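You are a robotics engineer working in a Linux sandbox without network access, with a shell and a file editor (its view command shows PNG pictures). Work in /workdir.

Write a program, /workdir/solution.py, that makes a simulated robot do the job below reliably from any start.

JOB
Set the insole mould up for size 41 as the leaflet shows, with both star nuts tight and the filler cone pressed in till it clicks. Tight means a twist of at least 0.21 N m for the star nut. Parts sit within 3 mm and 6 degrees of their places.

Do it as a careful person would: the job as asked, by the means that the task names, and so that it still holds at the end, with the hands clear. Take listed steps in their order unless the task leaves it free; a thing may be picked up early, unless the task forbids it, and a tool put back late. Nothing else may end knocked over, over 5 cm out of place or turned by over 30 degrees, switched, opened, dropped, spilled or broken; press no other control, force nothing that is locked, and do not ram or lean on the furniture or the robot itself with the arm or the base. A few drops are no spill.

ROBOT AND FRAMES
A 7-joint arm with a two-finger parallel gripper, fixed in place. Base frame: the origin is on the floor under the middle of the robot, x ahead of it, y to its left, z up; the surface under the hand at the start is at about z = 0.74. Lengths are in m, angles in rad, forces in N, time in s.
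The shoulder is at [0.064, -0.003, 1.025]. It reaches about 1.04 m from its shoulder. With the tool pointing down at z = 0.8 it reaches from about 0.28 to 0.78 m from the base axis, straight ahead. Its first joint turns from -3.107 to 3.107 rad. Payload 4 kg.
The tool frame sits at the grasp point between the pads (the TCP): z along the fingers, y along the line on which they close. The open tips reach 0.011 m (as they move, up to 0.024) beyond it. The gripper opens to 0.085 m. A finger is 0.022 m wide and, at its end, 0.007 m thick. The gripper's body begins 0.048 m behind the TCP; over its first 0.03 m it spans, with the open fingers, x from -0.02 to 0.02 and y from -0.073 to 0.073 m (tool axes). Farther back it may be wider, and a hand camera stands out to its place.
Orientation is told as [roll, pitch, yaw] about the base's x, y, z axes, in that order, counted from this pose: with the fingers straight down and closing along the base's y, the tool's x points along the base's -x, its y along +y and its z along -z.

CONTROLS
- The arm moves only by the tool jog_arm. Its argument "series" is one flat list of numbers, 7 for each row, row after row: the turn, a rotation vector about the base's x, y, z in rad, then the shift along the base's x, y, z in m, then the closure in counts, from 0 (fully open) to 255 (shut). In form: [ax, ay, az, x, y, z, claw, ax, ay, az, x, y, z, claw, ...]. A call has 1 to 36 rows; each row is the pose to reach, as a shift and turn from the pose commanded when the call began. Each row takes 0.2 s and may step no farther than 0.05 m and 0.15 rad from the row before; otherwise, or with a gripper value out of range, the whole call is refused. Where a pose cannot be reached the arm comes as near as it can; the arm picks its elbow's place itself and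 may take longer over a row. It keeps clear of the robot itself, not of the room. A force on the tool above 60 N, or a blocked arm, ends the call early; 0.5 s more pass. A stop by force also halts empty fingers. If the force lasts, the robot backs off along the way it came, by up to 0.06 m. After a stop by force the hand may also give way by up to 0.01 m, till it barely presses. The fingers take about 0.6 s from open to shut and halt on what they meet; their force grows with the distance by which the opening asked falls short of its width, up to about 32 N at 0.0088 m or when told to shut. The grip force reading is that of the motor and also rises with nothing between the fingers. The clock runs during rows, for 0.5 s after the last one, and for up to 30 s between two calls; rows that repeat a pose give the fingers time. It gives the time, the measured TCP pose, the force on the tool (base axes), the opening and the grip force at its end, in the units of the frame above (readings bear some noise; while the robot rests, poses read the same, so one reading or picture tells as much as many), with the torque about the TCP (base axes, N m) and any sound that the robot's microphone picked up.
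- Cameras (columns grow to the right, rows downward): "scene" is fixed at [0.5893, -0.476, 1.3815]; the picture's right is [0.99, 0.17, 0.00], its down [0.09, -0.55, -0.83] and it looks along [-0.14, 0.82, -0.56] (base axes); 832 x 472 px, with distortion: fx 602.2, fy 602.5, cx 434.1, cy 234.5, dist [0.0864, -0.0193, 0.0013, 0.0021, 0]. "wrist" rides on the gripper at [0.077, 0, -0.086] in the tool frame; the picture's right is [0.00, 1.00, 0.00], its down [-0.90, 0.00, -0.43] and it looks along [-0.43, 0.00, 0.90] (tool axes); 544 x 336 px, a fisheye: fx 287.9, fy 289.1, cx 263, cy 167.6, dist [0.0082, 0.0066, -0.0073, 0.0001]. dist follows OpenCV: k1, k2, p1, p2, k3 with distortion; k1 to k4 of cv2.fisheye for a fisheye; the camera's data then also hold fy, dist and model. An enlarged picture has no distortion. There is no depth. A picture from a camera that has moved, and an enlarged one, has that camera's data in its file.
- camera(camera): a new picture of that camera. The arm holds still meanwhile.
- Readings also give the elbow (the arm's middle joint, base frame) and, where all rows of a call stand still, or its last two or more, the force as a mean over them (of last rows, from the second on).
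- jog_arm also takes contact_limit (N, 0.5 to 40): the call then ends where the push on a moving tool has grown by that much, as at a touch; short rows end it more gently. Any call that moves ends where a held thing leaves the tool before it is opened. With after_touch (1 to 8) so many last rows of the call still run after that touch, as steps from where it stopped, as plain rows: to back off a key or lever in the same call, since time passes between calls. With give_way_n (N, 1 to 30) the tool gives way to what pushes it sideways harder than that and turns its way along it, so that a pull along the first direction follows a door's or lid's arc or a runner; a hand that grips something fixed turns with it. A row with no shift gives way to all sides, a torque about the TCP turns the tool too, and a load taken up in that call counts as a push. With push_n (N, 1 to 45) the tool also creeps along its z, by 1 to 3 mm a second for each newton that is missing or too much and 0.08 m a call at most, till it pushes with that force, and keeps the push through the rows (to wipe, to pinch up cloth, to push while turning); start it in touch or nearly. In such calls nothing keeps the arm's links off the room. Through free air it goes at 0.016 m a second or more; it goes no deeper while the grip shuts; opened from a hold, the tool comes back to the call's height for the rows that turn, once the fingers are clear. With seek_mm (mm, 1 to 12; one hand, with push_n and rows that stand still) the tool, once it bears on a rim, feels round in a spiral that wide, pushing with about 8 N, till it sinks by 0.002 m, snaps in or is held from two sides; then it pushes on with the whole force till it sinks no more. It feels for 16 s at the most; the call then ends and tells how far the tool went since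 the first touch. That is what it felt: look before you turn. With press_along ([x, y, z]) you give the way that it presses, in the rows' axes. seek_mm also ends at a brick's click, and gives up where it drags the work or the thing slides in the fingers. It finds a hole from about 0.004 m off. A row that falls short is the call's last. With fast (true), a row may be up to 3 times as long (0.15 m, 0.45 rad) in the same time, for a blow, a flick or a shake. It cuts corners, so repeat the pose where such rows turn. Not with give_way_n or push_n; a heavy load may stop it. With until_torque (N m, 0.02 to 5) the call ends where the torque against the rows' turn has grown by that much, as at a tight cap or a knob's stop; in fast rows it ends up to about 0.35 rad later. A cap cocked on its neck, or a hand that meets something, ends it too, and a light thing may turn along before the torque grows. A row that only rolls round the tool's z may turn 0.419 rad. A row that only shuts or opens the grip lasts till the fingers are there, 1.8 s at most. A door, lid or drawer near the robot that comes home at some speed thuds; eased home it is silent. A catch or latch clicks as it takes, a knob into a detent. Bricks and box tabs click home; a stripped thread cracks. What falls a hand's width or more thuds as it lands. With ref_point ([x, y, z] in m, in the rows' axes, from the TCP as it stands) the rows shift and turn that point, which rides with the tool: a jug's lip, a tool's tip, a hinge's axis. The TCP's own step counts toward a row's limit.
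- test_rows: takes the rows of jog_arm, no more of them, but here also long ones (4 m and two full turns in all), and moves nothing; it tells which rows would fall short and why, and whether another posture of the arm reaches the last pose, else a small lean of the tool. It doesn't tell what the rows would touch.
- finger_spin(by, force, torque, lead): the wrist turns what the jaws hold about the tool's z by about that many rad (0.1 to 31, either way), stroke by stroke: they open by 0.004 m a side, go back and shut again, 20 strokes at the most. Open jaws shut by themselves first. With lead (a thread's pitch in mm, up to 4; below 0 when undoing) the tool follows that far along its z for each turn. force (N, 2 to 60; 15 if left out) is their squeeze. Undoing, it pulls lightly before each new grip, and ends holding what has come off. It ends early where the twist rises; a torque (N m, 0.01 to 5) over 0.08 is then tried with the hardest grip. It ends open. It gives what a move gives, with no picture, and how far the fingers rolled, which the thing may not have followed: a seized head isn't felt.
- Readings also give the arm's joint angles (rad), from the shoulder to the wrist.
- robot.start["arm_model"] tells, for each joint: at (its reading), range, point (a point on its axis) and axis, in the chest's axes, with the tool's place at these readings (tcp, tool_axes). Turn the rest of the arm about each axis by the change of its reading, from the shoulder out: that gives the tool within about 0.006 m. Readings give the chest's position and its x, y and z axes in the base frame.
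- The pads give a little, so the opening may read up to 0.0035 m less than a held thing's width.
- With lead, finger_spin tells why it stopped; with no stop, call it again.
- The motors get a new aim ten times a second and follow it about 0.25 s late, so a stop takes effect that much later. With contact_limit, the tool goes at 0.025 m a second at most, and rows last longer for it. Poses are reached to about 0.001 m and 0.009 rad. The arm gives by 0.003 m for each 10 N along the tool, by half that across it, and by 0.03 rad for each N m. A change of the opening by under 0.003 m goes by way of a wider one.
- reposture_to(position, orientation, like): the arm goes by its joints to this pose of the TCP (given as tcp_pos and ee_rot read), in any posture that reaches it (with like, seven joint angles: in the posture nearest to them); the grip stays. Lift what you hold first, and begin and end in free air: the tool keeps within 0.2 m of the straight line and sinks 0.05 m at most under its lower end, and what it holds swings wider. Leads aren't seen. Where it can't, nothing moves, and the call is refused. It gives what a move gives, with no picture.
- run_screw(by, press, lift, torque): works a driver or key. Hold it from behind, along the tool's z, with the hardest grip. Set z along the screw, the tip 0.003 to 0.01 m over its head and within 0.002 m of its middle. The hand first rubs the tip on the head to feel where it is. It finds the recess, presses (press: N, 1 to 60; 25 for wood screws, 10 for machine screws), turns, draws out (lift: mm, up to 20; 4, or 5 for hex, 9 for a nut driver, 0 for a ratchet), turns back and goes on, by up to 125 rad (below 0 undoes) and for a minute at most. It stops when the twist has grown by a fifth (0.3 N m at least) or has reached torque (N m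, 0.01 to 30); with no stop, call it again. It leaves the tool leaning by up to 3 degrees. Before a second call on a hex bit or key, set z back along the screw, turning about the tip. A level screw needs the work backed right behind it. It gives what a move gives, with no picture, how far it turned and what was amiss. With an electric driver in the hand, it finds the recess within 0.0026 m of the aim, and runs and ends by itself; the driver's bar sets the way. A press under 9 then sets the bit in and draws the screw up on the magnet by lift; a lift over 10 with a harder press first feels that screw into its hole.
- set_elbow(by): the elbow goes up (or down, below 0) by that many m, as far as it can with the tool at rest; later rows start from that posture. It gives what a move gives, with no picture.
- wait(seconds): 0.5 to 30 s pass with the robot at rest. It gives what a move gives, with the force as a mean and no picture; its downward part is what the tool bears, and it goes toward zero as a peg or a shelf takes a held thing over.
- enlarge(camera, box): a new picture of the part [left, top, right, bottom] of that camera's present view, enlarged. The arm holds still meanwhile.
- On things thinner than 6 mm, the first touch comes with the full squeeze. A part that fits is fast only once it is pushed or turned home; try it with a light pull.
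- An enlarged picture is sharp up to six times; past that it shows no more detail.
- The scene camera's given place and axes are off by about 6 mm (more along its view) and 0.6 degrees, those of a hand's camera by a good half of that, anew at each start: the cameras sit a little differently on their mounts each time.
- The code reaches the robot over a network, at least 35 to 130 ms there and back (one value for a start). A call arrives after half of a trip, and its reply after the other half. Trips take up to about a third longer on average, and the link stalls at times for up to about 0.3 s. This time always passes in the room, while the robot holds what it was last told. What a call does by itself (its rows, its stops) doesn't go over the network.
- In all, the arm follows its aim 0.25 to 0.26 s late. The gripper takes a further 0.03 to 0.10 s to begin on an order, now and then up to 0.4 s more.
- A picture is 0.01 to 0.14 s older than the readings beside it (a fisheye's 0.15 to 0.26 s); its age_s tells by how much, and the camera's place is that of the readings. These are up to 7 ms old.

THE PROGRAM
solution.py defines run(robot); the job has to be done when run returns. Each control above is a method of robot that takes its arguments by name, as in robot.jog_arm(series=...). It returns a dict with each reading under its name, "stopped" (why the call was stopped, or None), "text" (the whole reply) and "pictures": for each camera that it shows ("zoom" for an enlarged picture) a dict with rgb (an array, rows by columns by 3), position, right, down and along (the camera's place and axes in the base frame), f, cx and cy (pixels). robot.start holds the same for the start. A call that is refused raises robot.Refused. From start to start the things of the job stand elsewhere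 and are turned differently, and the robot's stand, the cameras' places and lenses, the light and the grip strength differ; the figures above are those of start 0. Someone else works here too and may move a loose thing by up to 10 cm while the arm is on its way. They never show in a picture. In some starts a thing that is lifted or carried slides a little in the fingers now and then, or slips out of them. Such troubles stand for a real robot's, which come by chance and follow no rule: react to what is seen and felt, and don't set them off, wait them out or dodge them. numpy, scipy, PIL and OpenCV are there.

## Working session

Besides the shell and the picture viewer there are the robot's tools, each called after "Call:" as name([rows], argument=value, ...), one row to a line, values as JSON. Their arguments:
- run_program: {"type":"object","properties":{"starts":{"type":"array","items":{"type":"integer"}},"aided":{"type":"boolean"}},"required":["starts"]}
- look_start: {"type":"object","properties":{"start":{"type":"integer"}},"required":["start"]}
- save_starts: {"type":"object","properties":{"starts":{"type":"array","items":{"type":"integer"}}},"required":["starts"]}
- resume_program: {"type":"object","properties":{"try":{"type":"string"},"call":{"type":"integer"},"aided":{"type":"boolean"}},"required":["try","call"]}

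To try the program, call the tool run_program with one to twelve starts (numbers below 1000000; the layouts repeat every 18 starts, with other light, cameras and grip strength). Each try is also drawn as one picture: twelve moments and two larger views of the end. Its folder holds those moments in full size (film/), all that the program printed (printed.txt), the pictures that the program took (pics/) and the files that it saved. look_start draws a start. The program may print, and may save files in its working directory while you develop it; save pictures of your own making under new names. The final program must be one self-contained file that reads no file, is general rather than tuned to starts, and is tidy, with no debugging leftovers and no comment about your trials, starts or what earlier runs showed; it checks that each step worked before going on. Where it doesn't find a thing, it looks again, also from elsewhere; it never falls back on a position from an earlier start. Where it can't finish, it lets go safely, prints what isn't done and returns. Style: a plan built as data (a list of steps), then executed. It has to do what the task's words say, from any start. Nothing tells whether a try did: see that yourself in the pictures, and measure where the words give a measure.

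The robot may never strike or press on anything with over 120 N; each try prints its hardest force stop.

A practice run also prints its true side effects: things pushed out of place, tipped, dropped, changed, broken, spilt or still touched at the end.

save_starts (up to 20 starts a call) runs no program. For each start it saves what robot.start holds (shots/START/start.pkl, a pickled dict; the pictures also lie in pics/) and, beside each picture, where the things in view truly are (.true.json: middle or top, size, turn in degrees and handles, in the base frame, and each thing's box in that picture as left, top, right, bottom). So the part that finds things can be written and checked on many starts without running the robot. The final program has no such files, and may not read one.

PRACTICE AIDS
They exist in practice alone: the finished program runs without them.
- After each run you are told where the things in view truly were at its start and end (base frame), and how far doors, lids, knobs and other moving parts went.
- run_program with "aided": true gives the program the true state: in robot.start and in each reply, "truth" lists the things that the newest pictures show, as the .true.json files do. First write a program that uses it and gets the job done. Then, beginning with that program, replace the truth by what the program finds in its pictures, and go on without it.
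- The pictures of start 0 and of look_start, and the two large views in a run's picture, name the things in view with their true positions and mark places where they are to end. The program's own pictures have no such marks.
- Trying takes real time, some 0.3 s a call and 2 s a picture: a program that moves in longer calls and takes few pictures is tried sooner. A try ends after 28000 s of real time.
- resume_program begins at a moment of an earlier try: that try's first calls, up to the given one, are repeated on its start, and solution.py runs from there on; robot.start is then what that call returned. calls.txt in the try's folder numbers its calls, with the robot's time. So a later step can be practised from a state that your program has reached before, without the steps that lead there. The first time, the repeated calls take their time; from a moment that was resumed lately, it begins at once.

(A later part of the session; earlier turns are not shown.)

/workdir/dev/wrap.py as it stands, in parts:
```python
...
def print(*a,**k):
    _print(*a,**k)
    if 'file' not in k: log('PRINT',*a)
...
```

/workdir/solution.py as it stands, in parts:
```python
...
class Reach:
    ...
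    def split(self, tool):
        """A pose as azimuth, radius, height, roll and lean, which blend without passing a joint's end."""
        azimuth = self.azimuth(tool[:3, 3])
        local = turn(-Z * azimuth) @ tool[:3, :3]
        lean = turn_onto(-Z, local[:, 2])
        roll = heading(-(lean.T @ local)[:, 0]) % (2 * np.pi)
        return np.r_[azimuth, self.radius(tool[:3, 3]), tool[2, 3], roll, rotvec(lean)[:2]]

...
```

View /workdir/dev/v/a.png

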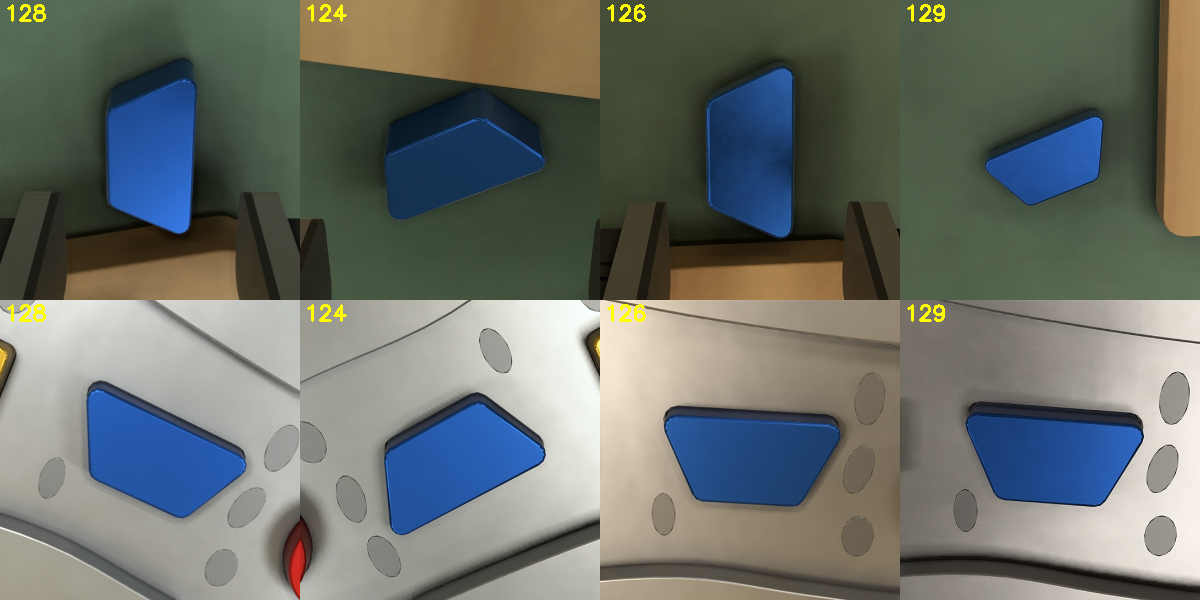

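Call:
run_program(starts=[130,131,132,133,134,135,136,137,138,139,140,141])

```text
start 130: the program ran to its end; ended at 1143 s after 487 calls; force stops 0; side effects: none; picture: runs/036_start130/film.png
truly, at the start (base frame, m): insole mould middle [0.449, 0.423, 0.767], turned -56.0 degrees; heel core middle [0.471, 0.202, 0.747], turned -68.0 degrees; arch core middle [0.635, 0.239, 0.765], turned 37.0 degrees; gold size plug middle [0.607, 0.083, 0.765], turned -45.0 degrees; ball core middle [0.582, 0.207, 0.765], turned -45.0 degrees; toe core middle [0.767, 0.333, 0.747], turned 42.0 degrees; guide pin middle [0.674, 0.306, 0.767], turned 135.0 degrees; guide pin middle [0.745, 0.235, 0.767], turned 135.0 degrees; clear mould plate middle [0.145, 0.684, 0.783], turned 56.0 degrees; star nut middle [0.443, 0.622, 0.749], turned -53.0 degrees; star nut middle [0.335, 0.316, 0.749], turned 48.0 degrees; filler cone middle [0.817, 0.249, 0.764], turned -50.0 degrees; grey size plug middle [0.564, 0.126, 0.765], turned -45.0 degrees; mould parts board middle [0.639, 0.2, 0.749], turned -45.0 degrees
truly, at the end (base frame, m): insole mould middle [0.45, 0.42, 0.767], turned -55.0 degrees; heel core middle [0.395, 0.499, 0.761], turned 27.0 degrees; arch core middle [0.424, 0.451, 0.761], turned -55.0 degrees; gold size plug middle [0.455, 0.407, 0.761], turned -56.0 degrees; ball core middle [0.484, 0.372, 0.761], turned 124.0 degrees; toe core middle [0.514, 0.338, 0.761], turned 121.0 degrees; guide pin middle [0.334, 0.501, 0.776], turned 136.0 degrees; guide pin middle [0.484, 0.283, 0.776], turned 158.0 degrees; clear mould plate middle [0.45, 0.421, 0.789], turned -55.0 degrees; star nut middle [0.497, 0.452, 0.788], turned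 -79.0 degrees; star nut middle [0.403, 0.388, 0.788], turned 46.0 degrees; filler cone middle [0.494, 0.351, 0.795], turned 93.0 degrees; mould parts board middle [0.638, 0.2, 0.749], turned -45.0 degrees; grey size plug middle [0.564, 0.126, 0.765], turned -45.0 degrees; mould leaflet middle [0.614, 0.667, 0.873], turned -43.0 degrees
setback: the ball core left the fingers
setback: the hand met something on its way
done: the mould is set up for size 41

start 131: the program ran to its end; ended at 1320 s after 525 calls; force stops 0; side effects: none; picture: runs/036_start131/film.png
truly, at the start (base frame, m): insole mould middle [0.426, 0.469, 0.767], turned -45.0 degrees; heel core middle [0.441, 0.158, 0.747], turned 179.0 degrees; arch core middle [0.758, 0.174, 0.747], turned -153.0 degrees; gold size plug middle [0.571, 0.119, 0.765], turned -45.0 degrees; ball core middle [0.547, 0.243, 0.765], turned -45.0 degrees; toe core middle [0.524, 0.54, 0.747], turned 120.0 degrees; guide pin middle [0.639, 0.342, 0.767], turned 135.0 degrees; guide pin middle [0.709, 0.271, 0.767], turned 135.0 degrees; clear mould plate middle [0.149, 0.676, 0.783], turned 42.0 degrees; star nut middle [0.33, 0.373, 0.749], turned 171.0 degrees; star nut middle [0.236, 0.432, 0.749], turned 32.0 degrees; filler cone middle [0.715, 0.346, 0.764], turned 10.0 degrees; grey size plug middle [0.529, 0.161, 0.765], turned -45.0 degrees; mould parts board middle [0.603, 0.235, 0.749], turned -45.0 degrees
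truly, at the end (base frame, m): insole mould middle [0.426, 0.469, 0.767], turned -45.0 degrees; heel core middle [0.358, 0.537, 0.761], turned -168.0 degrees; arch core middle [0.396, 0.495, 0.761], turned -45.0 degrees; gold size plug middle [0.434, 0.457, 0.761], turned -45.0 degrees; ball core middle [0.469, 0.428, 0.761], turned -45.0 degrees; toe core middle [0.505, 0.4, 0.761], turned 120.0 degrees; guide pin middle [0.298, 0.527, 0.776], turned 133.0 degrees; guide pin middle [0.484, 0.34, 0.776], turned 140.0 degrees; clear mould plate middle [0.427, 0.468, 0.789], turned -45.0 degrees; star nut middle [0.386, 0.429, 0.788], turned 176.0 degrees; star nut middle [0.466, 0.509, 0.788], turned -7.0 degrees; filler cone middle [0.482, 0.406, 0.795], turned 8.0 degrees; mould parts board middle [0.603, 0.235, 0.749], turned -45.0 degrees; grey size plug middle [0.529, 0.161, 0.765], turned -45.0 degrees; mould leaflet middle [0.57, 0.709, 0.873], turned -51.0 degrees; mould lid board middle [0.177, 0.644, 0.751], turned -48.0 degrees
done: the mould is set up for size 41

start 132: the program ran to its end; ended at 990 s after 388 calls; force stops 0; side effects: none; picture: runs/036_start132/film.png
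truly, at the start (base frame, m): insole mould middle [0.422, 0.46, 0.767], turned -56.0 degrees; heel core middle [0.339, 0.27, 0.747], turned -115.0 degrees; arch core middle [0.621, 0.37, 0.75], turned 132.0 degrees; gold size plug middle [0.536, 0.083, 0.765], turned -45.0 degrees; ball core middle [0.511, 0.207, 0.765], turned -45.0 degrees; toe core middle [0.236, 0.359, 0.747], turned 56.0 degrees; guide pin middle [0.603, 0.306, 0.767], turned 135.0 degrees; guide pin middle [0.674, 0.235, 0.767], turned 135.0 degrees; clear mould plate middle [0.115, 0.679, 0.783], turned 43.0 degrees; star nut middle [0.295, 0.636, 0.758], turned 26.0 degrees; star nut middle [0.152, 0.567, 0.758], turned 126.0 degrees; filler cone middle [0.458, 0.085, 0.764], turned -51.0 degrees; grey size plug middle [0.494, 0.126, 0.765], turned -45.0 degrees; mould parts board middle [0.568, 0.2, 0.749], turned -45.0 degrees
truly, at the end (base frame, m): insole mould middle [0.422, 0.46, 0.767], turned -56.0 degrees; heel core middle [0.368, 0.539, 0.761], turned -154.0 degrees; arch core middle [0.397, 0.491, 0.761], turned -56.0 degrees; gold size plug middle [0.427, 0.446, 0.761], turned -57.0 degrees; ball core middle [0.456, 0.411, 0.761], turned -56.0 degrees; toe core middle [0.486, 0.378, 0.761], turned 60.0 degrees; guide pin middle [0.306, 0.541, 0.776], turned 135.0 degrees; guide pin middle [0.455, 0.323, 0.776], turned 136.0 degrees; clear mould plate middle [0.421, 0.461, 0.789], turned -56.0 degrees; star nut middle [0.375, 0.428, 0.788], turned -23.0 degrees; star nut middle [0.469, 0.492, 0.788], turned 106.0 degrees; filler cone middle [0.465, 0.39, 0.795], turned -48.0 degrees; mould leaflet middle [0.577, 0.627, 0.873], turned -48.0 degrees; mould parts board middle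 [0.568, 0.2, 0.749], turned -45.0 degrees; grey size plug middle [0.494, 0.126, 0.765], turned -45.0 degrees
truly, parts that move: shipping carton left wall turns from 90 (shut) to 0 (open) degrees: 2 at the start, 2 to 2 on the way, 2 at the end
done: the mould is set up for size 41

start 133: the program ran to its end; ended at 929 s after 369 calls; force stops 0; side effects: none; picture: runs/036_start133/film.png
truly, at the start (base frame, m): insole mould middle [0.462, 0.433, 0.767], turned -45.0 degrees; heel core middle [0.353, 0.231, 0.747], turned 59.0 degrees; arch core middle [0.496, 0.261, 0.747], turned 136.0 degrees; gold size plug middle [0.594, 0.078, 0.765], turned -46.0 degrees; ball core middle [0.572, 0.202, 0.765], turned -46.0 degrees; toe core middle [0.424, 0.3, 0.747], turned 173.0 degrees; guide pin middle [0.667, 0.299, 0.767], turned 134.0 degrees; guide pin middle [0.736, 0.227, 0.767], turned 134.0 degrees; clear mould plate middle [0.149, 0.729, 0.769], turned 126.0 degrees; star nut middle [0.364, 0.334, 0.749], turned -76.0 degrees; star nut middle [0.494, 0.574, 0.749], turned 17.0 degrees; filler cone middle [0.687, 0.018, 0.764], turned 128.0 degrees; mould lid board middle [0.235, 0.646, 0.751], turned -47.0 degrees
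truly, at the end (base frame, m): insole mould middle [0.462, 0.433, 0.767], turned -45.0 degrees; heel core middle [0.394, 0.502, 0.761], turned 72.0 degrees; arch core middle [0.431, 0.459, 0.761], turned -45.0 degrees; gold size plug middle [0.47, 0.421, 0.761], turned -45.0 degrees; ball core middle [0.504, 0.392, 0.761], turned -45.0 degrees; toe core middle [0.54, 0.365, 0.761], turned 169.0 degrees; guide pin middle [0.333, 0.492, 0.776], turned 132.0 degrees; guide pin middle [0.519, 0.305, 0.776], turned 128.0 degrees; clear mould plate middle [0.461, 0.434, 0.789], turned -45.0 degrees; star nut middle [0.421, 0.393, 0.788], turned -124.0 degrees; star nut middle [0.502, 0.474, 0.788], turned -4.0 degrees; filler cone middle [0.517, 0.373, 0.795], turned 123.0 degrees; mould parts board middle [0.629, 0.194, 0.749], turned -46.0 degrees; grey size plug middle [0.553, 0.122, 0.765], turned -46.0 degrees; mould leaflet middle [0.623, 0.648, 0.873], turned -44.0 degrees; mould lid board middle [0.235, 0.646, 0.751], turned -47.0 degrees
done: the mould is set up for size 41

start 134: the program ran to its end; ended at 1020 s after 421 calls; force stops 0; side effects: none; picture: runs/036_start134/film.png
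truly, at the start (base frame, m): insole mould middle [0.517, 0.353, 0.767], turned -24.0 degrees; heel core middle [0.775, 0.002, 0.747], turned 137.0 degrees; arch core middle [0.5, 0.01, 0.747], turned 143.0 degrees; gold size plug middle [0.642, -0.023, 0.765], turned -45.0 degrees; ball core middle [0.617, 0.101, 0.765], turned -45.0 degrees; toe core middle [0.617, -0.086, 0.747], turned -49.0 degrees; guide pin middle [0.709, 0.2, 0.767], turned 135.0 degrees; guide pin middle [0.78, 0.129, 0.767], turned 135.0 degrees; clear mould plate middle [0.199, 0.575, 0.783], turned 45.0 degrees; star nut middle [0.412, 0.213, 0.749], turned 116.0 degrees; star nut middle [0.319, 0.541, 0.758], turned -127.0 degrees; filler cone middle [0.432, 0.128, 0.764], turned 151.0 degrees; mould lid board middle [0.228, 0.546, 0.751], turned -45.0 degrees
truly, at the end (base frame, m): insole mould middle [0.517, 0.353, 0.767], turned -24.0 degrees; heel core middle [0.429, 0.392, 0.761], turned 97.0 degrees; arch core middle [0.479, 0.366, 0.761], turned -24.0 degrees; gold size plug middle [0.528, 0.344, 0.761], turned -24.0 degrees; ball core middle [0.572, 0.33, 0.761], turned -24.0 degrees; toe core middle [0.615, 0.317, 0.761], turned -72.0 degrees; guide pin middle [0.375, 0.36, 0.776], turned 145.0 degrees; guide pin middle [0.617, 0.254, 0.776], turned 144.0 degrees; clear mould plate middle [0.515, 0.353, 0.789], turned -24.0 degrees; star nut middle [0.494, 0.301, 0.788], turned 73.0 degrees; star nut middle [0.54, 0.405, 0.788], turned -164.0 degrees; filler cone middle [0.59, 0.316, 0.795], turned 157.0 degrees; mould leaflet middle [0.703, 0.516, 0.873], turned -42.0 degrees; mould parts board middle [0.674, 0.094, 0.749], turned -45.0 degrees; grey size plug middle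 [0.6, 0.02, 0.765], turned -45.0 degrees
done: the mould is set up for size 41

start 135: the program ran to its end; ended at 892 s after 360 calls; force stops 0; side effects: none; picture: runs/036_start135/film.png
truly, at the start (base frame, m): insole mould middle [0.353, 0.479, 0.767], turned -46.0 degrees; heel core middle [0.219, 0.443, 0.747], turned 97.0 degrees; arch core middle [0.716, 0.31, 0.747], turned -96.0 degrees; gold size plug middle [0.487, 0.118, 0.765], turned -43.0 degrees; ball core middle [0.458, 0.241, 0.765], turned -43.0 degrees; toe core middle [0.391, 0.209, 0.765], turned 169.0 degrees; guide pin middle [0.546, 0.343, 0.767], turned 137.0 degrees; guide pin middle [0.619, 0.275, 0.767], turned 137.0 degrees; clear mould plate middle [0.068, 0.686, 0.783], turned 42.0 degrees; star nut middle [0.254, 0.388, 0.749], turned 65.0 degrees; star nut middle [0.05, 0.497, 0.758], turned 126.0 degrees; filler cone middle [0.334, 0.322, 0.764], turned 4.0 degrees; mould parts board middle [0.515, 0.236, 0.749], turned -43.0 degrees; grey size plug middle [0.443, 0.159, 0.765], turned -43.0 degrees; mould leaflet middle [0.526, 0.685, 0.873], turned -31.0 degrees
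truly, at the end (base frame, m): insole mould middle [0.353, 0.479, 0.767], turned -46.0 degrees; heel core middle [0.286, 0.548, 0.761], turned 53.0 degrees; arch core middle [0.322, 0.505, 0.761], turned -46.0 degrees; gold size plug middle [0.36, 0.467, 0.761], turned -46.0 degrees; ball core middle [0.395, 0.437, 0.761], turned -46.0 degrees; toe core middle [0.43, 0.409, 0.761], turned 174.0 degrees; guide pin middle [0.224, 0.539, 0.776], turned 141.0 degrees; guide pin middle [0.409, 0.349, 0.776], turned 134.0 degrees; clear mould plate middle [0.351, 0.479, 0.789], turned -46.0 degrees; star nut middle [0.312, 0.439, 0.788], turned 56.0 degrees; star nut middle [0.394, 0.519, 0.788], turned 115.0 degrees; filler cone middle [0.406, 0.417, 0.795], turned 3.0 degrees; mould parts board middle [0.514, 0.236, 0.749], turned -43.0 degrees; mould leaflet middle [0.526, 0.685, 0.873], turned -31.0 degrees; grey size plug middle [0.443, 0.159, 0.765], turned -43.0 degrees; mould lid board middle [0.096, 0.655, 0.751], turned -48.0 degrees
done: the mould is set up for size 41

start 136: the program ran to its end; ended at 893 s after 348 calls; force stops 0; side effects: none; picture: runs/036_start136/film.png
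truly, at the start (base frame, m): insole mould middle [0.457, 0.441, 0.767], turned -44.0 degrees; heel core middle [0.775, 0.143, 0.747], turned -136.0 degrees; arch core middle [0.655, 0.429, 0.747], turned -72.0 degrees; gold size plug middle [0.594, 0.071, 0.765], turned -43.0 degrees; ball core middle [0.566, 0.194, 0.765], turned -43.0 degrees; toe core middle [0.709, 0.156, 0.765], turned 176.0 degrees; guide pin middle [0.654, 0.296, 0.767], turned 137.0 degrees; guide pin middle [0.727, 0.227, 0.767], turned 137.0 degrees; clear mould plate middle [0.145, 0.726, 0.769], turned 119.0 degrees; star nut middle [0.305, 0.4, 0.749], turned 43.0 degrees; star nut middle [0.242, 0.512, 0.758], turned -51.0 degrees; filler cone middle [0.361, 0.276, 0.764], turned 177.0 degrees; grey size plug middle [0.55, 0.112, 0.765], turned -43.0 degrees; mould parts board middle [0.622, 0.188, 0.749], turned -43.0 degrees
truly, at the end (base frame, m): insole mould middle [0.457, 0.441, 0.767], turned -44.0 degrees; heel core middle [0.387, 0.507, 0.761], turned -90.0 degrees; arch core middle [0.425, 0.466, 0.761], turned -44.0 degrees; gold size plug middle [0.464, 0.429, 0.761], turned -43.0 degrees; ball core middle [0.5, 0.401, 0.761], turned -44.0 degrees; toe core middle [0.536, 0.374, 0.761], turned -178.0 degrees; guide pin middle [0.327, 0.496, 0.776], turned 138.0 degrees; guide pin middle [0.518, 0.314, 0.776], turned 136.0 degrees; clear mould plate middle [0.457, 0.442, 0.789], turned -44.0 degrees; star nut middle [0.417, 0.4, 0.788], turned -4.0 degrees; star nut middle [0.496, 0.482, 0.788], turned -62.0 degrees; filler cone middle [0.514, 0.382, 0.795], turned 180.0 degrees; mould parts board middle [0.622, 0.188, 0.749], turned -43.0 degrees; mould leaflet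 middle [0.676, 0.619, 0.873], turned -40.0 degrees; grey size plug middle [0.55, 0.112, 0.765], turned -43.0 degrees; mould lid board middle [0.215, 0.629, 0.751], turned -41.0 degrees
done: the mould is set up for size 41

start 137: the program ran to its end; ended at 934 s after 369 calls; force stops 0; side effects: none; picture: runs/036_start137/film.png
truly, at the start (base frame, m): insole mould middle [0.455, 0.377, 0.767], turned -42.0 degrees; heel core middle [0.38, 0.204, 0.747], turned -139.0 degrees; arch core middle [0.681, 0.177, 0.765], turned -29.0 degrees; gold size plug middle [0.588, 0.008, 0.765], turned -49.0 degrees; ball core middle [0.572, 0.133, 0.765], turned -49.0 degrees; toe core middle [0.309, 0.303, 0.747], turned 47.0 degrees; guide pin middle [0.671, 0.225, 0.767], turned 131.0 degrees; guide pin middle [0.736, 0.15, 0.767], turned 131.0 degrees; clear mould plate middle [0.182, 0.604, 0.783], turned 43.0 degrees; star nut middle [0.284, 0.383, 0.749], turned 11.0 degrees; star nut middle [0.218, 0.328, 0.749], turned -25.0 degrees; filler cone middle [0.848, 0.239, 0.764], turned -91.0 degrees; grey size plug middle [0.549, 0.053, 0.765], turned -49.0 degrees; mould parts board middle [0.628, 0.122, 0.749], turned -49.0 degrees
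truly, at the end (base frame, m): insole mould middle [0.455, 0.378, 0.767], turned -42.0 degrees; heel core middle [0.384, 0.442, 0.761], turned -167.0 degrees; arch core middle [0.423, 0.402, 0.761], turned -42.0 degrees; gold size plug middle [0.463, 0.366, 0.761], turned -43.0 degrees; ball core middle [0.499, 0.338, 0.761], turned -42.0 degrees; toe core middle [0.537, 0.313, 0.761], turned 49.0 degrees; guide pin middle [0.323, 0.429, 0.776], turned 131.0 degrees; guide pin middle [0.519, 0.252, 0.776], turned 127.0 degrees; clear mould plate middle [0.455, 0.379, 0.789], turned -42.0 degrees; star nut middle [0.417, 0.335, 0.788], turned 0.0 degrees; star nut middle [0.493, 0.42, 0.788], turned -69.0 degrees; filler cone middle [0.514, 0.32, 0.795], turned -89.0 degrees; mould parts board middle [0.628, 0.122, 0.749], turned -49.0 degrees; mould leaflet middle [0.608, 0.593, 0.873], turned -49.0 degrees; grey size plug middle [0.549, 0.053, 0.765], turned -49.0 degrees; mould lid board middle [0.21, 0.574, 0.751], turned -47.0 degrees
done: the mould is set up for size 41

start 138: the program ran to its end; ended at 879 s after 355 calls; force stops 0; side effects: none; picture: runs/036_start138/film.png
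truly, at the start (base frame, m): insole mould middle [0.467, 0.359, 0.767], turned -45.0 degrees; heel core middle [0.356, 0.283, 0.747], turned -73.0 degrees; arch core middle [0.755, 0.183, 0.765], turned -36.0 degrees; gold size plug middle [0.593, 0.002, 0.765], turned -44.0 degrees; ball core middle [0.566, 0.125, 0.765], turned -44.0 degrees; toe core middle [0.777, 0.095, 0.747], turned -49.0 degrees; guide pin middle [0.655, 0.226, 0.767], turned 136.0 degrees; guide pin middle [0.727, 0.157, 0.767], turned 136.0 degrees; clear mould plate middle [0.16, 0.623, 0.783], turned 35.0 degrees; star nut middle [0.453, 0.551, 0.749], turned -92.0 degrees; star nut middle [0.585, 0.436, 0.749], turned 143.0 degrees; filler cone middle [0.698, -0.038, 0.764], turned -97.0 degrees; grey size plug middle [0.55, 0.043, 0.765], turned -44.0 degrees; mould parts board middle [0.622, 0.119, 0.749], turned -44.0 degrees
truly, at the end (base frame, m): insole mould middle [0.467, 0.359, 0.767], turned -45.0 degrees; heel core middle [0.399, 0.428, 0.761], turned -28.0 degrees; arch core middle [0.436, 0.385, 0.761], turned -45.0 degrees; gold size plug middle [0.475, 0.347, 0.761], turned -45.0 degrees; ball core middle [0.509, 0.319, 0.761], turned -45.0 degrees; toe core middle [0.546, 0.291, 0.761], turned -51.0 degrees; guide pin middle [0.338, 0.418, 0.776], turned 134.0 degrees; guide pin middle [0.525, 0.231, 0.776], turned 143.0 degrees; clear mould plate middle [0.467, 0.36, 0.789], turned -45.0 degrees; star nut middle [0.507, 0.4, 0.788], turned -126.0 degrees; star nut middle [0.427, 0.319, 0.788], turned 113.0 degrees; filler cone middle [0.523, 0.298, 0.795], turned -96.0 degrees; mould parts board middle [0.622, 0.119, 0.749], turned -44.0 degrees; grey size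 plug middle [0.55, 0.043, 0.765], turned -44.0 degrees; mould leaflet middle [0.663, 0.562, 0.873], turned -48.0 degrees
done: the mould is set up for size 41

start 139: the program ran to its end; ended at 1393 s after 569 calls; force stops 0; side effects: none; picture: runs/036_start139/film.png
truly, at the start (base frame, m): insole mould middle [0.495, 0.39, 0.767], turned -47.0 degrees; heel core middle [0.654, 0.392, 0.747], turned 0.0 degrees; arch core middle [0.752, 0.301, 0.747], turned -31.0 degrees; gold size plug middle [0.633, 0.049, 0.765], turned -43.0 degrees; ball core middle [0.604, 0.172, 0.765], turned -43.0 degrees; toe core middle [0.423, 0.177, 0.747], turned 84.0 degrees; guide pin middle [0.692, 0.274, 0.767], turned 137.0 degrees; guide pin middle [0.765, 0.206, 0.767], turned 137.0 degrees; clear mould plate middle [0.225, 0.627, 0.783], turned 39.0 degrees; star nut middle [0.37, 0.31, 0.749], turned -151.0 degrees; star nut middle [0.283, 0.512, 0.758], turned 12.0 degrees; filler cone middle [0.839, 0.269, 0.755], turned 167.0 degrees; grey size plug middle [0.589, 0.09, 0.765], turned -43.0 degrees; mould parts board middle [0.66, 0.167, 0.749], turned -43.0 degrees; mould lid board middle [0.252, 0.594, 0.751], turned -51.0 degrees
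truly, at the end (base frame, m): insole mould middle [0.495, 0.389, 0.767], turned -47.0 degrees; heel core middle [0.429, 0.46, 0.761], turned 44.0 degrees; arch core middle [0.465, 0.417, 0.761], turned -47.0 degrees; gold size plug middle [0.502, 0.377, 0.761], turned -47.0 degrees; ball core middle [0.536, 0.347, 0.761], turned -48.0 degrees; toe core middle [0.571, 0.318, 0.761], turned 82.0 degrees; guide pin middle [0.368, 0.452, 0.776], turned 140.0 degrees; guide pin middle [0.548, 0.259, 0.776], turned 136.0 degrees; clear mould plate middle [0.496, 0.39, 0.789], turned -47.0 degrees; star nut middle [0.453, 0.351, 0.788], turned 170.0 degrees; star nut middle [0.536, 0.428, 0.788], turned -14.0 degrees; filler cone middle [0.549, 0.326, 0.795], turned 80.0 degrees; mould leaflet middle [0.726, 0.567, 0.873], turned -55.0 degrees; mould parts board middle [0.66, 0.167, 0.749], turned -43.0 degrees; grey size plug middle [0.589, 0.09, 0.765], turned -43.0 degrees; mould lid board middle [0.252, 0.594, 0.751], turned -51.0 degrees
done: the mould is set up for size 41

start 140: the program ran to its end; ended at 968 s after 387 calls; force stops 0; side effects: none; picture: runs/036_start140/film.png
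truly, at the start (base frame, m): insole mould middle [0.364, 0.478, 0.767], turned -137.0 degrees; heel core middle [0.371, 0.221, 0.747], turned -101.0 degrees; arch core middle [0.8, 0.296, 0.747], turned -80.0 degrees; gold size plug middle [0.607, 0.083, 0.765], turned -45.0 degrees; ball core middle [0.582, 0.207, 0.765], turned -45.0 degrees; toe core middle [0.332, 0.29, 0.747], turned -21.0 degrees; guide pin middle [0.674, 0.306, 0.767], turned 135.0 degrees; guide pin middle [0.745, 0.235, 0.767], turned 135.0 degrees; clear mould plate middle [0.188, 0.665, 0.783], turned 45.0 degrees; star nut middle [0.553, 0.419, 0.749], turned -27.0 degrees; star nut middle [0.266, 0.56, 0.758], turned 160.0 degrees; filler cone middle [0.403, 0.324, 0.764], turned 164.0 degrees
truly, at the end (base frame, m): insole mould middle [0.364, 0.478, 0.767], turned -137.0 degrees; heel core middle [0.433, 0.544, 0.761], turned -134.0 degrees; arch core middle [0.391, 0.508, 0.761], turned -137.0 degrees; gold size plug middle [0.351, 0.471, 0.761], turned -137.0 degrees; ball core middle [0.321, 0.437, 0.761], turned 43.0 degrees; toe core middle [0.293, 0.402, 0.761], turned -20.0 degrees; guide pin middle [0.426, 0.605, 0.776], turned 131.0 degrees; guide pin middle [0.233, 0.425, 0.776], turned 132.0 degrees; clear mould plate middle [0.364, 0.479, 0.789], turned -137.0 degrees; star nut middle [0.403, 0.437, 0.788], turned -36.0 degrees; star nut middle [0.325, 0.52, 0.788], turned 143.0 degrees; filler cone middle [0.301, 0.425, 0.795], turned 163.0 degrees; mould lid board middle [0.218, 0.635, 0.751], turned -45.0 degrees; mould leaflet middle [0.668, 0.61, 0.873], turned -44.0 degrees; grey size plug middle [0.564, 0.126, 0.765], turned -45.0 degrees; mould parts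 board middle [0.639, 0.2, 0.749], turned -45.0 degrees
setback: the size plug 41 left the fingers
done: the mould is set up for size 41

start 141: the program ran to its end; ended at 1015 s after 424 calls; force stops 0; side effects: none; picture: runs/036_start141/film.png
truly, at the start (base frame, m): insole mould middle [0.387, 0.459, 0.767], turned 59.0 degrees; heel core middle [0.436, 0.178, 0.754], turned -46.0 degrees; arch core middle [0.527, 0.076, 0.751], turned 12.0 degrees; gold size plug middle [0.571, 0.119, 0.765], turned -45.0 degrees; ball core middle [0.547, 0.243, 0.765], turned -45.0 degrees; toe core middle [0.706, 0.151, 0.747], turned 66.0 degrees; guide pin middle [0.639, 0.342, 0.767], turned 135.0 degrees; guide pin middle [0.709, 0.271, 0.767], turned 135.0 degrees; clear mould plate middle [0.176, 0.683, 0.783], turned 48.0 degrees; star nut middle [0.341, 0.699, 0.758], turned -53.0 degrees; star nut middle [0.17, 0.498, 0.758], turned -61.0 degrees; filler cone middle [0.483, 0.321, 0.764], turned -152.0 degrees; grey size plug middle [0.529, 0.161, 0.765], turned -45.0 degrees; mould parts board middle [0.603, 0.235, 0.749], turned -45.0 degrees
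truly, at the end (base frame, m): insole mould middle [0.387, 0.459, 0.767], turned 58.0 degrees; heel core middle [0.337, 0.377, 0.761], turned -103.0 degrees; arch core middle [0.369, 0.423, 0.761], turned 58.0 degrees; gold size plug middle [0.397, 0.469, 0.761], turned 58.0 degrees; ball core middle [0.417, 0.509, 0.761], turned -122.0 degrees; toe core middle [0.435, 0.551, 0.761], turned 60.0 degrees; guide pin middle [0.361, 0.32, 0.776], turned 137.0 degrees; guide pin middle [0.499, 0.545, 0.776], turned 136.0 degrees; clear mould plate middle [0.388, 0.459, 0.789], turned 59.0 degrees; star nut middle [0.338, 0.488, 0.788], turned -83.0 degrees; star nut middle [0.436, 0.429, 0.788], turned -78.0 degrees; filler cone middle [0.434, 0.528, 0.795], turned -154.0 degrees; mould leaflet middle [0.62, 0.663, 0.873], turned -49.0 degrees; mould lid board middle [0.207, 0.655, 0.751], turned -42.0 degrees; mould parts board middle [0.603, 0.235, 0.749], turned -45.0 degrees; grey size plug middle [0.529, 0.161, 0.765], turned -45.0 degrees
done: the mould is set up for size 41
```

```bash
cd /workdir; md5sum solution.py runs/036_start141/solution.py runs/035_start113/solution.py; cat > /tmp/m.py <<'E'
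import numpy as np
# start: mould x y yaw | heel arch plug ball toe pin pin plate nut nut cone (x y, mm) | yaws arch plug ball plate
D={113:"426 469 -45|358 537 396 495 434 457 469 428 505 400 298 527 484 340 427 468 386 428 467 509 483 406|-45 -45 -45 -45",
124:"471 425 -42|400 488 439 449 480 413 516 386 554 360 339 476 536 300 471 426 433 382 509 467 530 368|-42 -42 -42 -42",
125:"486 386 -47|420 456 456 413 493 374 527 344 562 315 359 448 540 256 486 387 527 425 444 347 540 324|-47 -47 -47 -47",
126:"426 403 -72|395 494 410 440 427 389 445 348 465 306 337 513 420 262 425 404 480 421 372 385 448 324|-72 -72 -71 -72",
127:"400 369 -137|471 434 427 398 388 362 357 328 328 293 463 495 269 316 400 368 361 411 439 327 336 315|-137 -138 42 -137",
128:"480 510 -32|399 561 445 528 491 500 531 480 573 462 342 538 567 398 481 511 510 559 450 462 549 464|148 -31 -31 -32",
129:"443 536 137|513 470 474 511 434 548 399 576 363 602 574 482 381 663 443 536 404 494 482 577 385 595|137 137 -43 137",
130:"450 420 -55|395 499 424 451 455 407 484 372 514 338 334 501 484 283 450 421 497 452 403 388 494 351|-55 -56 124 -55",
131:"426 469 -45|358 537 396 495 434 457 469 428 505 400 298 527 484 340 427 468 386 429 466 509 482 406|-45 -45 -45 -45",
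132:"422 460 -56|368 539 397 491 427 446 456 411 486 378 306 541 455 323 421 461 375 428 469 492 465 390|-56 -57 -56 -56",
133:"462 433 -45|394 502 431 459 470 421 504 392 540 365 333 492 519 305 461 434 421 393 502 474 517 373|-45 -45 -45 -45",
134:"517 353 -24|429 392 479 366 528 344 572 330 615 317 375 360 617 254 515 353 494 301 540 405 590 316|-24 -24 -24 -24",
135:"353 479 -46|286 548 322 505 360 467 395 437 430 409 224 539 409 349 351 479 312 439 394 519 406 417|-46 -46 -46 -46",
136:"457 441 -44|387 507 425 466 464 429 500 401 536 374 327 496 518 314 457 442 417 400 496 482 514 382|-44 -43 -44 -44",
137:"455 378 -42|384 442 423 402 463 366 499 338 537 313 323 429 519 252 455 379 417 335 493 420 514 320|-42 -43 -42 -42",
138:"467 359 -45|399 428 436 385 475 347 509 319 546 291 338 418 525 231 467 360 507 400 427 319 523 298|-45 -45 -45 -45",
139:"495 389 -47|429 460 465 417 502 377 536 347 571 318 368 452 548 259 496 390 453 351 536 428 549 326|-47 -47 -48 -47",
140:"364 478 -137|433 544 391 508 351 471 321 437 293 402 426 605 233 425 364 479 403 437 325 520 301 425|-137 -137 43 -137",
141:"387 459 58|337 377 369 423 397 469 417 509 435 551 361 320 499 545 388 459 338 488 436 429 434 528|58 58 -122 59"}
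N='heel arch plug ball toe pin pin plate nut nut cone'.split()
S=np.array([(-96,0),(-40,-3.6),(14,-3),(59,1),(104,7),(-132,-50),(132,-50),(0,0),(0,-57),(0,57),(82,-3)])
for s,t in D.items():
    m,p,y=(np.array(x.split(),float) for x in t.split('|')); P=p.reshape(-1,2); a=np.radians(m[2])
    R=lambda a:np.array([[np.cos(a),-np.sin(a)],[np.sin(a),np.cos(a)]])
    L=(P-m[:2])@R(a); Q=S.copy()
    if L[8,1]>0: Q[[8,9]]=Q[[9,8]]
    k=[0,1,2,3,4,5,6,8,9]; A=Q[k]-Q[k].mean(0); B=P[k]-P[k].mean(0); a=np.arctan2((A[:,0]*B[:,1]-A[:,1]*B[:,0]).sum(),(A*B).sum())
    e=np.linalg.norm((P-m[:2])@R(a)-Q,axis=1); dy=np.abs((y-m[2]+90)%180-90)
    print(s,'worst %.1f mm (%s)'%(e.max(),N[e.argmax()]),'turn %.0f deg'%dy.max())
E
python3 /tmp/m.py
for s in 130 131 139; do echo == $s; awk '{t=$2; if (t-p>13) printf "%s@%s dt%.0f %s; ", $1,$2,t-p,substr($4,1,6); p=t}' runs/036_start$s/calls.txt; echo; awk '{print $4}' runs/036_start$s/calls.txt | sort | uniq -c | tr '\n' ' '; echo; done
```

```text
bdcb9fc52788742c2a2f97d270734ae9  solution.py
bdcb9fc52788742c2a2f97d270734ae9  runs/036_start141/solution.py
bdcb9fc52788742c2a2f97d270734ae9  runs/035_start113/solution.py
113 worst 3.1 mm (cone) turn 0 deg
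124 worst 1.2 mm (toe) turn 0 deg
125 worst 1.0 mm (plate) turn 0 deg
126 worst 1.4 mm (plate) turn 1 deg
127 worst 1.8 mm (cone) turn 1 deg
128 worst 1.4 mm (plate) turn 1 deg
129 worst 0.9 mm (plug) turn 0 deg
130 worst 1.0 mm (plate) turn 1 deg
131 worst 2.8 mm (cone) turn 0 deg
132 worst 1.4 mm (plate) turn 1 deg
133 worst 1.4 mm (plate) turn 0 deg
134 worst 2.0 mm (plate) turn 0 deg
135 worst 2.3 mm (cone) turn 0 deg
136 worst 1.1 mm (toe) turn 1 deg
137 worst 1.2 mm (ball) turn 1 deg
138 worst 1.2 mm (heel) turn 0 deg
139 worst 1.4 mm (plate) turn 1 deg
140 worst 1.4 mm (cone) turn 0 deg
141 worst 1.8 mm (cone) turn 1 deg
== 130
394@705.0 dt64 finger; 395@776.6 dt72 finger; 396@814.2 dt38 finger; 430@923.6 dt62 finger; 431@982.9 dt59 finger; 432@1045.2 dt62 finger; 
     32 camera      80 enlarge       6 finger_spin     367 jog_arm       1 reposture_to       1 wait 
== 131
425@854.2 dt60 finger; 426@926.0 dt72 finger; 427@978.0 dt52 finger; 485@1144.0 dt61 finger; 486@1215.3 dt71 finger; 487@1265.3 dt50 finger; 
     42 camera     126 enlarge       6 finger_spin     349 jog_arm       1 reposture_to       1 wait 
== 139
463@896.0 dt60 finger; 464@955.1 dt59 finger; 465@1020.2 dt65 finger; 502@1132.2 dt62 finger; 503@1191.6 dt59 finger; 504@1255.6 dt64 finger; 
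     42 camera     127 enlarge       6 finger_spin     392 jog_arm       1 reposture_to       1 wait 
```

View /workdir/runs/036_start139/film.png

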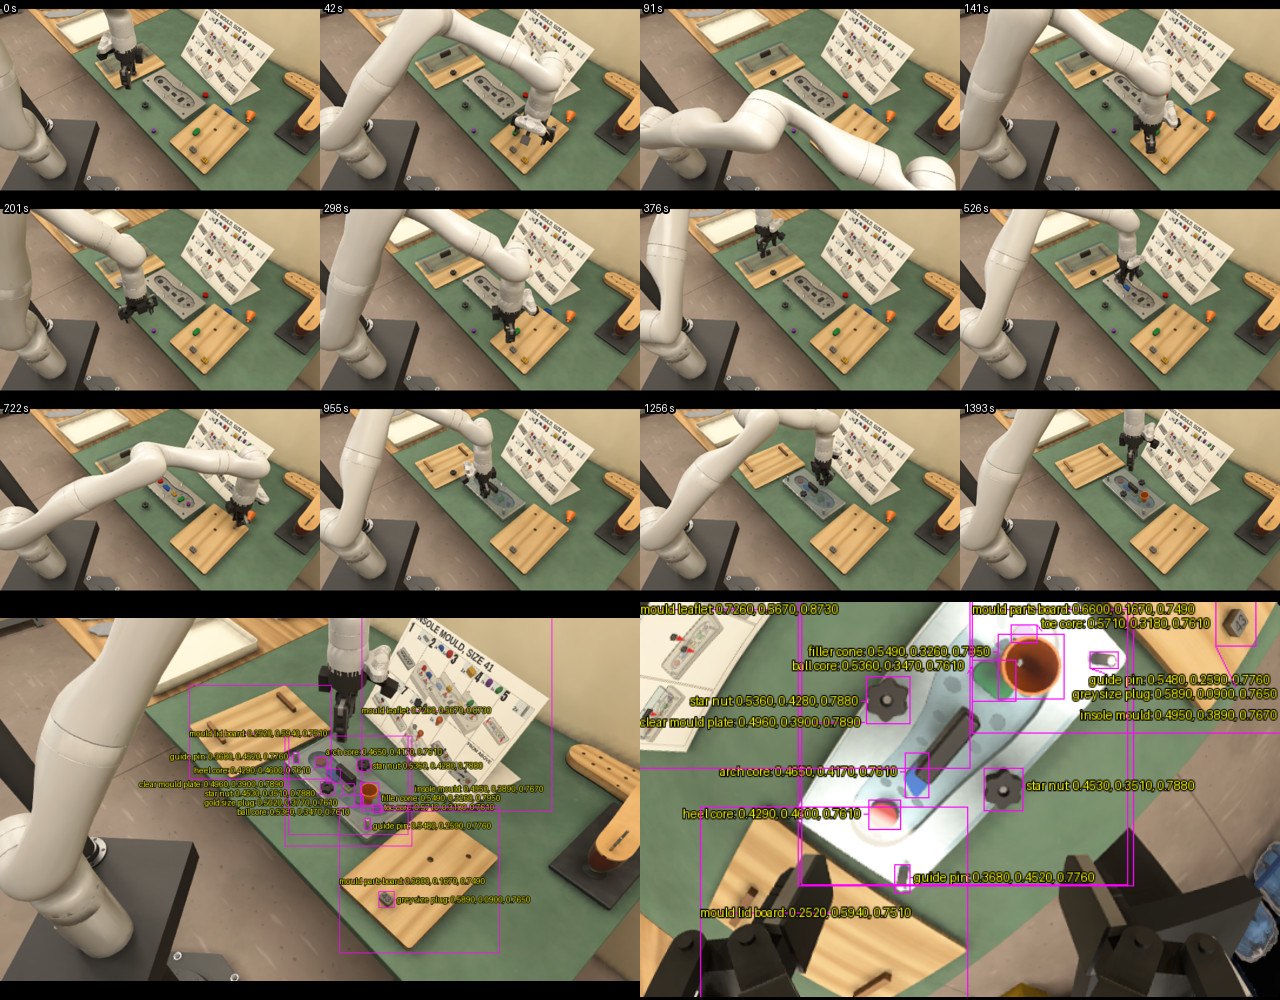

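View /workdir/runs/036_start131/film.png

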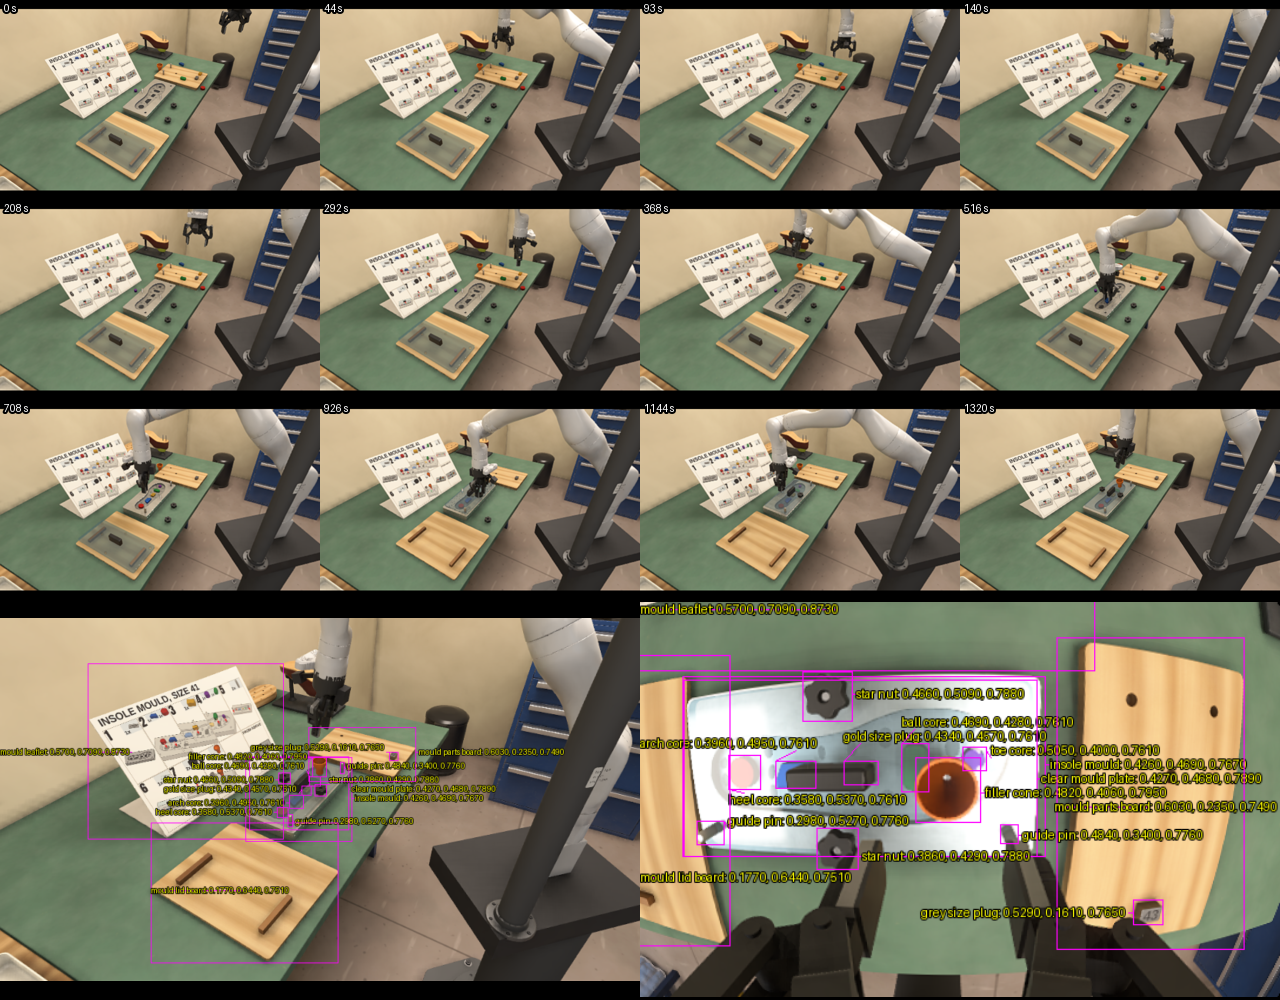

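```bash
cd /workdir; ls; md5sum solution.py dev/clean_033.py; wc -l src/*.py; cat /tmp/m.py 2>/dev/null; ls tries 2>/dev/null | tail -30
```

```text
dev
pics
runs
shots
solution.py
src
src_018
src_020
src_021
src_022
src_030
src_032
src_033
start0
trace.txt
bdcb9fc52788742c2a2f97d270734ae9  solution.py
bdcb9fc52788742c2a2f97d270734ae9  dev/clean_033.py
   159 src/10_geometry.py
   268 src/20_things.py
   214 src/30_arm.py
   198 src/40_camera.py
   146 src/50_vision.py
    72 src/60_bench.py
   321 src/70_world.py
    62 src/75_pilot.py
   261 src/80_finder.py
   327 src/85_worker.py
    51 src/90_plan.py
  2079 total
import numpy as np
# start: mould x y yaw | heel arch plug ball toe pin pin plate nut nut cone (x y, mm) | yaws arch plug ball plate
D={113:"426 469 -45|358 537 396 495 434 457 469 428 505 400 298 527 484 340 427 468 386 428 467 509 483 406|-45 -45 -45 -45",
124:"471 425 -42|400 488 439 449 480 413 516 386 554 360 339 476 536 300 471 426 433 382 509 467 530 368|-42 -42 -42 -42",
125:"486 386 -47|420 456 456 413 493 374 527 344 562 315 359 448 540 256 486 387 527 425 444 347 540 324|-47 -47 -47 -47",
126:"426 403 -72|395 494 410 440 427 389 445 348 465 306 337 513 420 262 425 404 480 421 372 385 448 324|-72 -72 -71 -72",
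127:"400 369 -137|471 434 427 398 388 362 357 328 328 293 463 495 269 316 400 368 361 411 439 327 336 315|-137 -138 42 -137",
128:"480 510 -32|399 561 445 528 491 500 531 480 573 462 342 538 567 398 481 511 510 559 450 462 549 464|148 -31 -31 -32",
129:"443 536 137|513 470 474 511 434 548 399 576 363 602 574 482 381 663 443 536 404 494 482 577 385 595|137 137 -43 137",
130:"450 420 -55|395 499 424 451 455 407 484 372 514 338 334 501 484 283 450 421 497 452 403 388 494 351|-55 -56 124 -55",
131:"426 469 -45|358 537 396 495 434 457 469 428 505 400 298 527 484 340 427 468 386 429 466 509 482 406|-45 -45 -45 -45",
132:"422 460 -56|368 539 397 491 427 446 456 411 486 378 306 541 455 323 421 461 375 428 469 492 465 390|-56 -57 -56 -56",
133:"462 433 -45|394 502 431 459 470 421 504 392 540 365 333 492 519 305 461 434 421 393 502 474 517 373|-45 -45 -45 -45",
134:"517 353 -24|429 392 479 366 528 344 572 330 615 317 375 360 617 254 515 353 494 301 540 405 590 316|-24 -24 -24 -24",
135:"353 479 -46|286 548 322 505 360 467 395 437 430 409 224 539 409 349 351 479 312 439 394 519 406 417|-46 -46 -46 -46",
136:"457 441 -44|387 507 425 466 464 429 500 401 536 374 327 496 518 314 457 442 417 400 496 482 514 382|-44 -43 -44 -44",
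137:"455 378 -42|384 442 423 402 463 366 499 338 537 313 323 429 519 252 455 379 417 335 493 420 514 320|-42 -43 -42 -42",
138:"467 359 -45|399 428 436 385 475 347 509 319 546 291 338 418 525 231 467 360 507 400 427 319 523 298|-45 -45 -45 -45",
139:"495 389 -47|429 460 465 417 502 377 536 347 571 318 368 452 548 259 496 390 453 351 536 428 549 326|-47 -47 -48 -47",
140:"364 478 -137|433 544 391 508 351 471 321 437 293 402 426 605 233 425 364 479 403 437 325 520 301 425|-137 -137 43 -137",
141:"387 459 58|337 377 369 423 397 469 417 509 435 551 361 320 499 545 388 459 338 488 436 429 434 528|58 58 -122 59"}
N='heel arch plug ball toe pin pin plate nut nut cone'.split()
S=np.array([(-96,0),(-40,-3.6),(14,-3),(59,1),(104,7),(-132,-50),(132,-50),(0,0),(0,-57),(0,57),(82,-3)])
for s,t in D.items():
    m,p,y=(np.array(x.split(),float) for x in t.split('|')); P=p.reshape(-1,2); a=np.radians(m[2])
    R=lambda a:np.array([[np.cos(a),-np.sin(a)],[np.sin(a),np.cos(a)]])
    L=(P-m[:2])@R(a); Q=S.copy()
    if L[8,1]>0: Q[[8,9]]=Q[[9,8]]
    k=[0,1,2,3,4,5,6,8,9]; A=Q[k]-Q[k].mean(0); B=P[k]-P[k].mean(0); a=np.arctan2((A[:,0]*B[:,1]-A[:,1]*B[:,0]).sum(),(A*B).sum())
    e=np.linalg.norm((P-m[:2])@R(a)-Q,axis=1); dy=np.abs((y-m[2]+90)%180-90)
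    print(s,'worst %.1f mm (%s)'%(e.max(),N[e.argmax()]),'turn %.0f deg'%dy.max())
```

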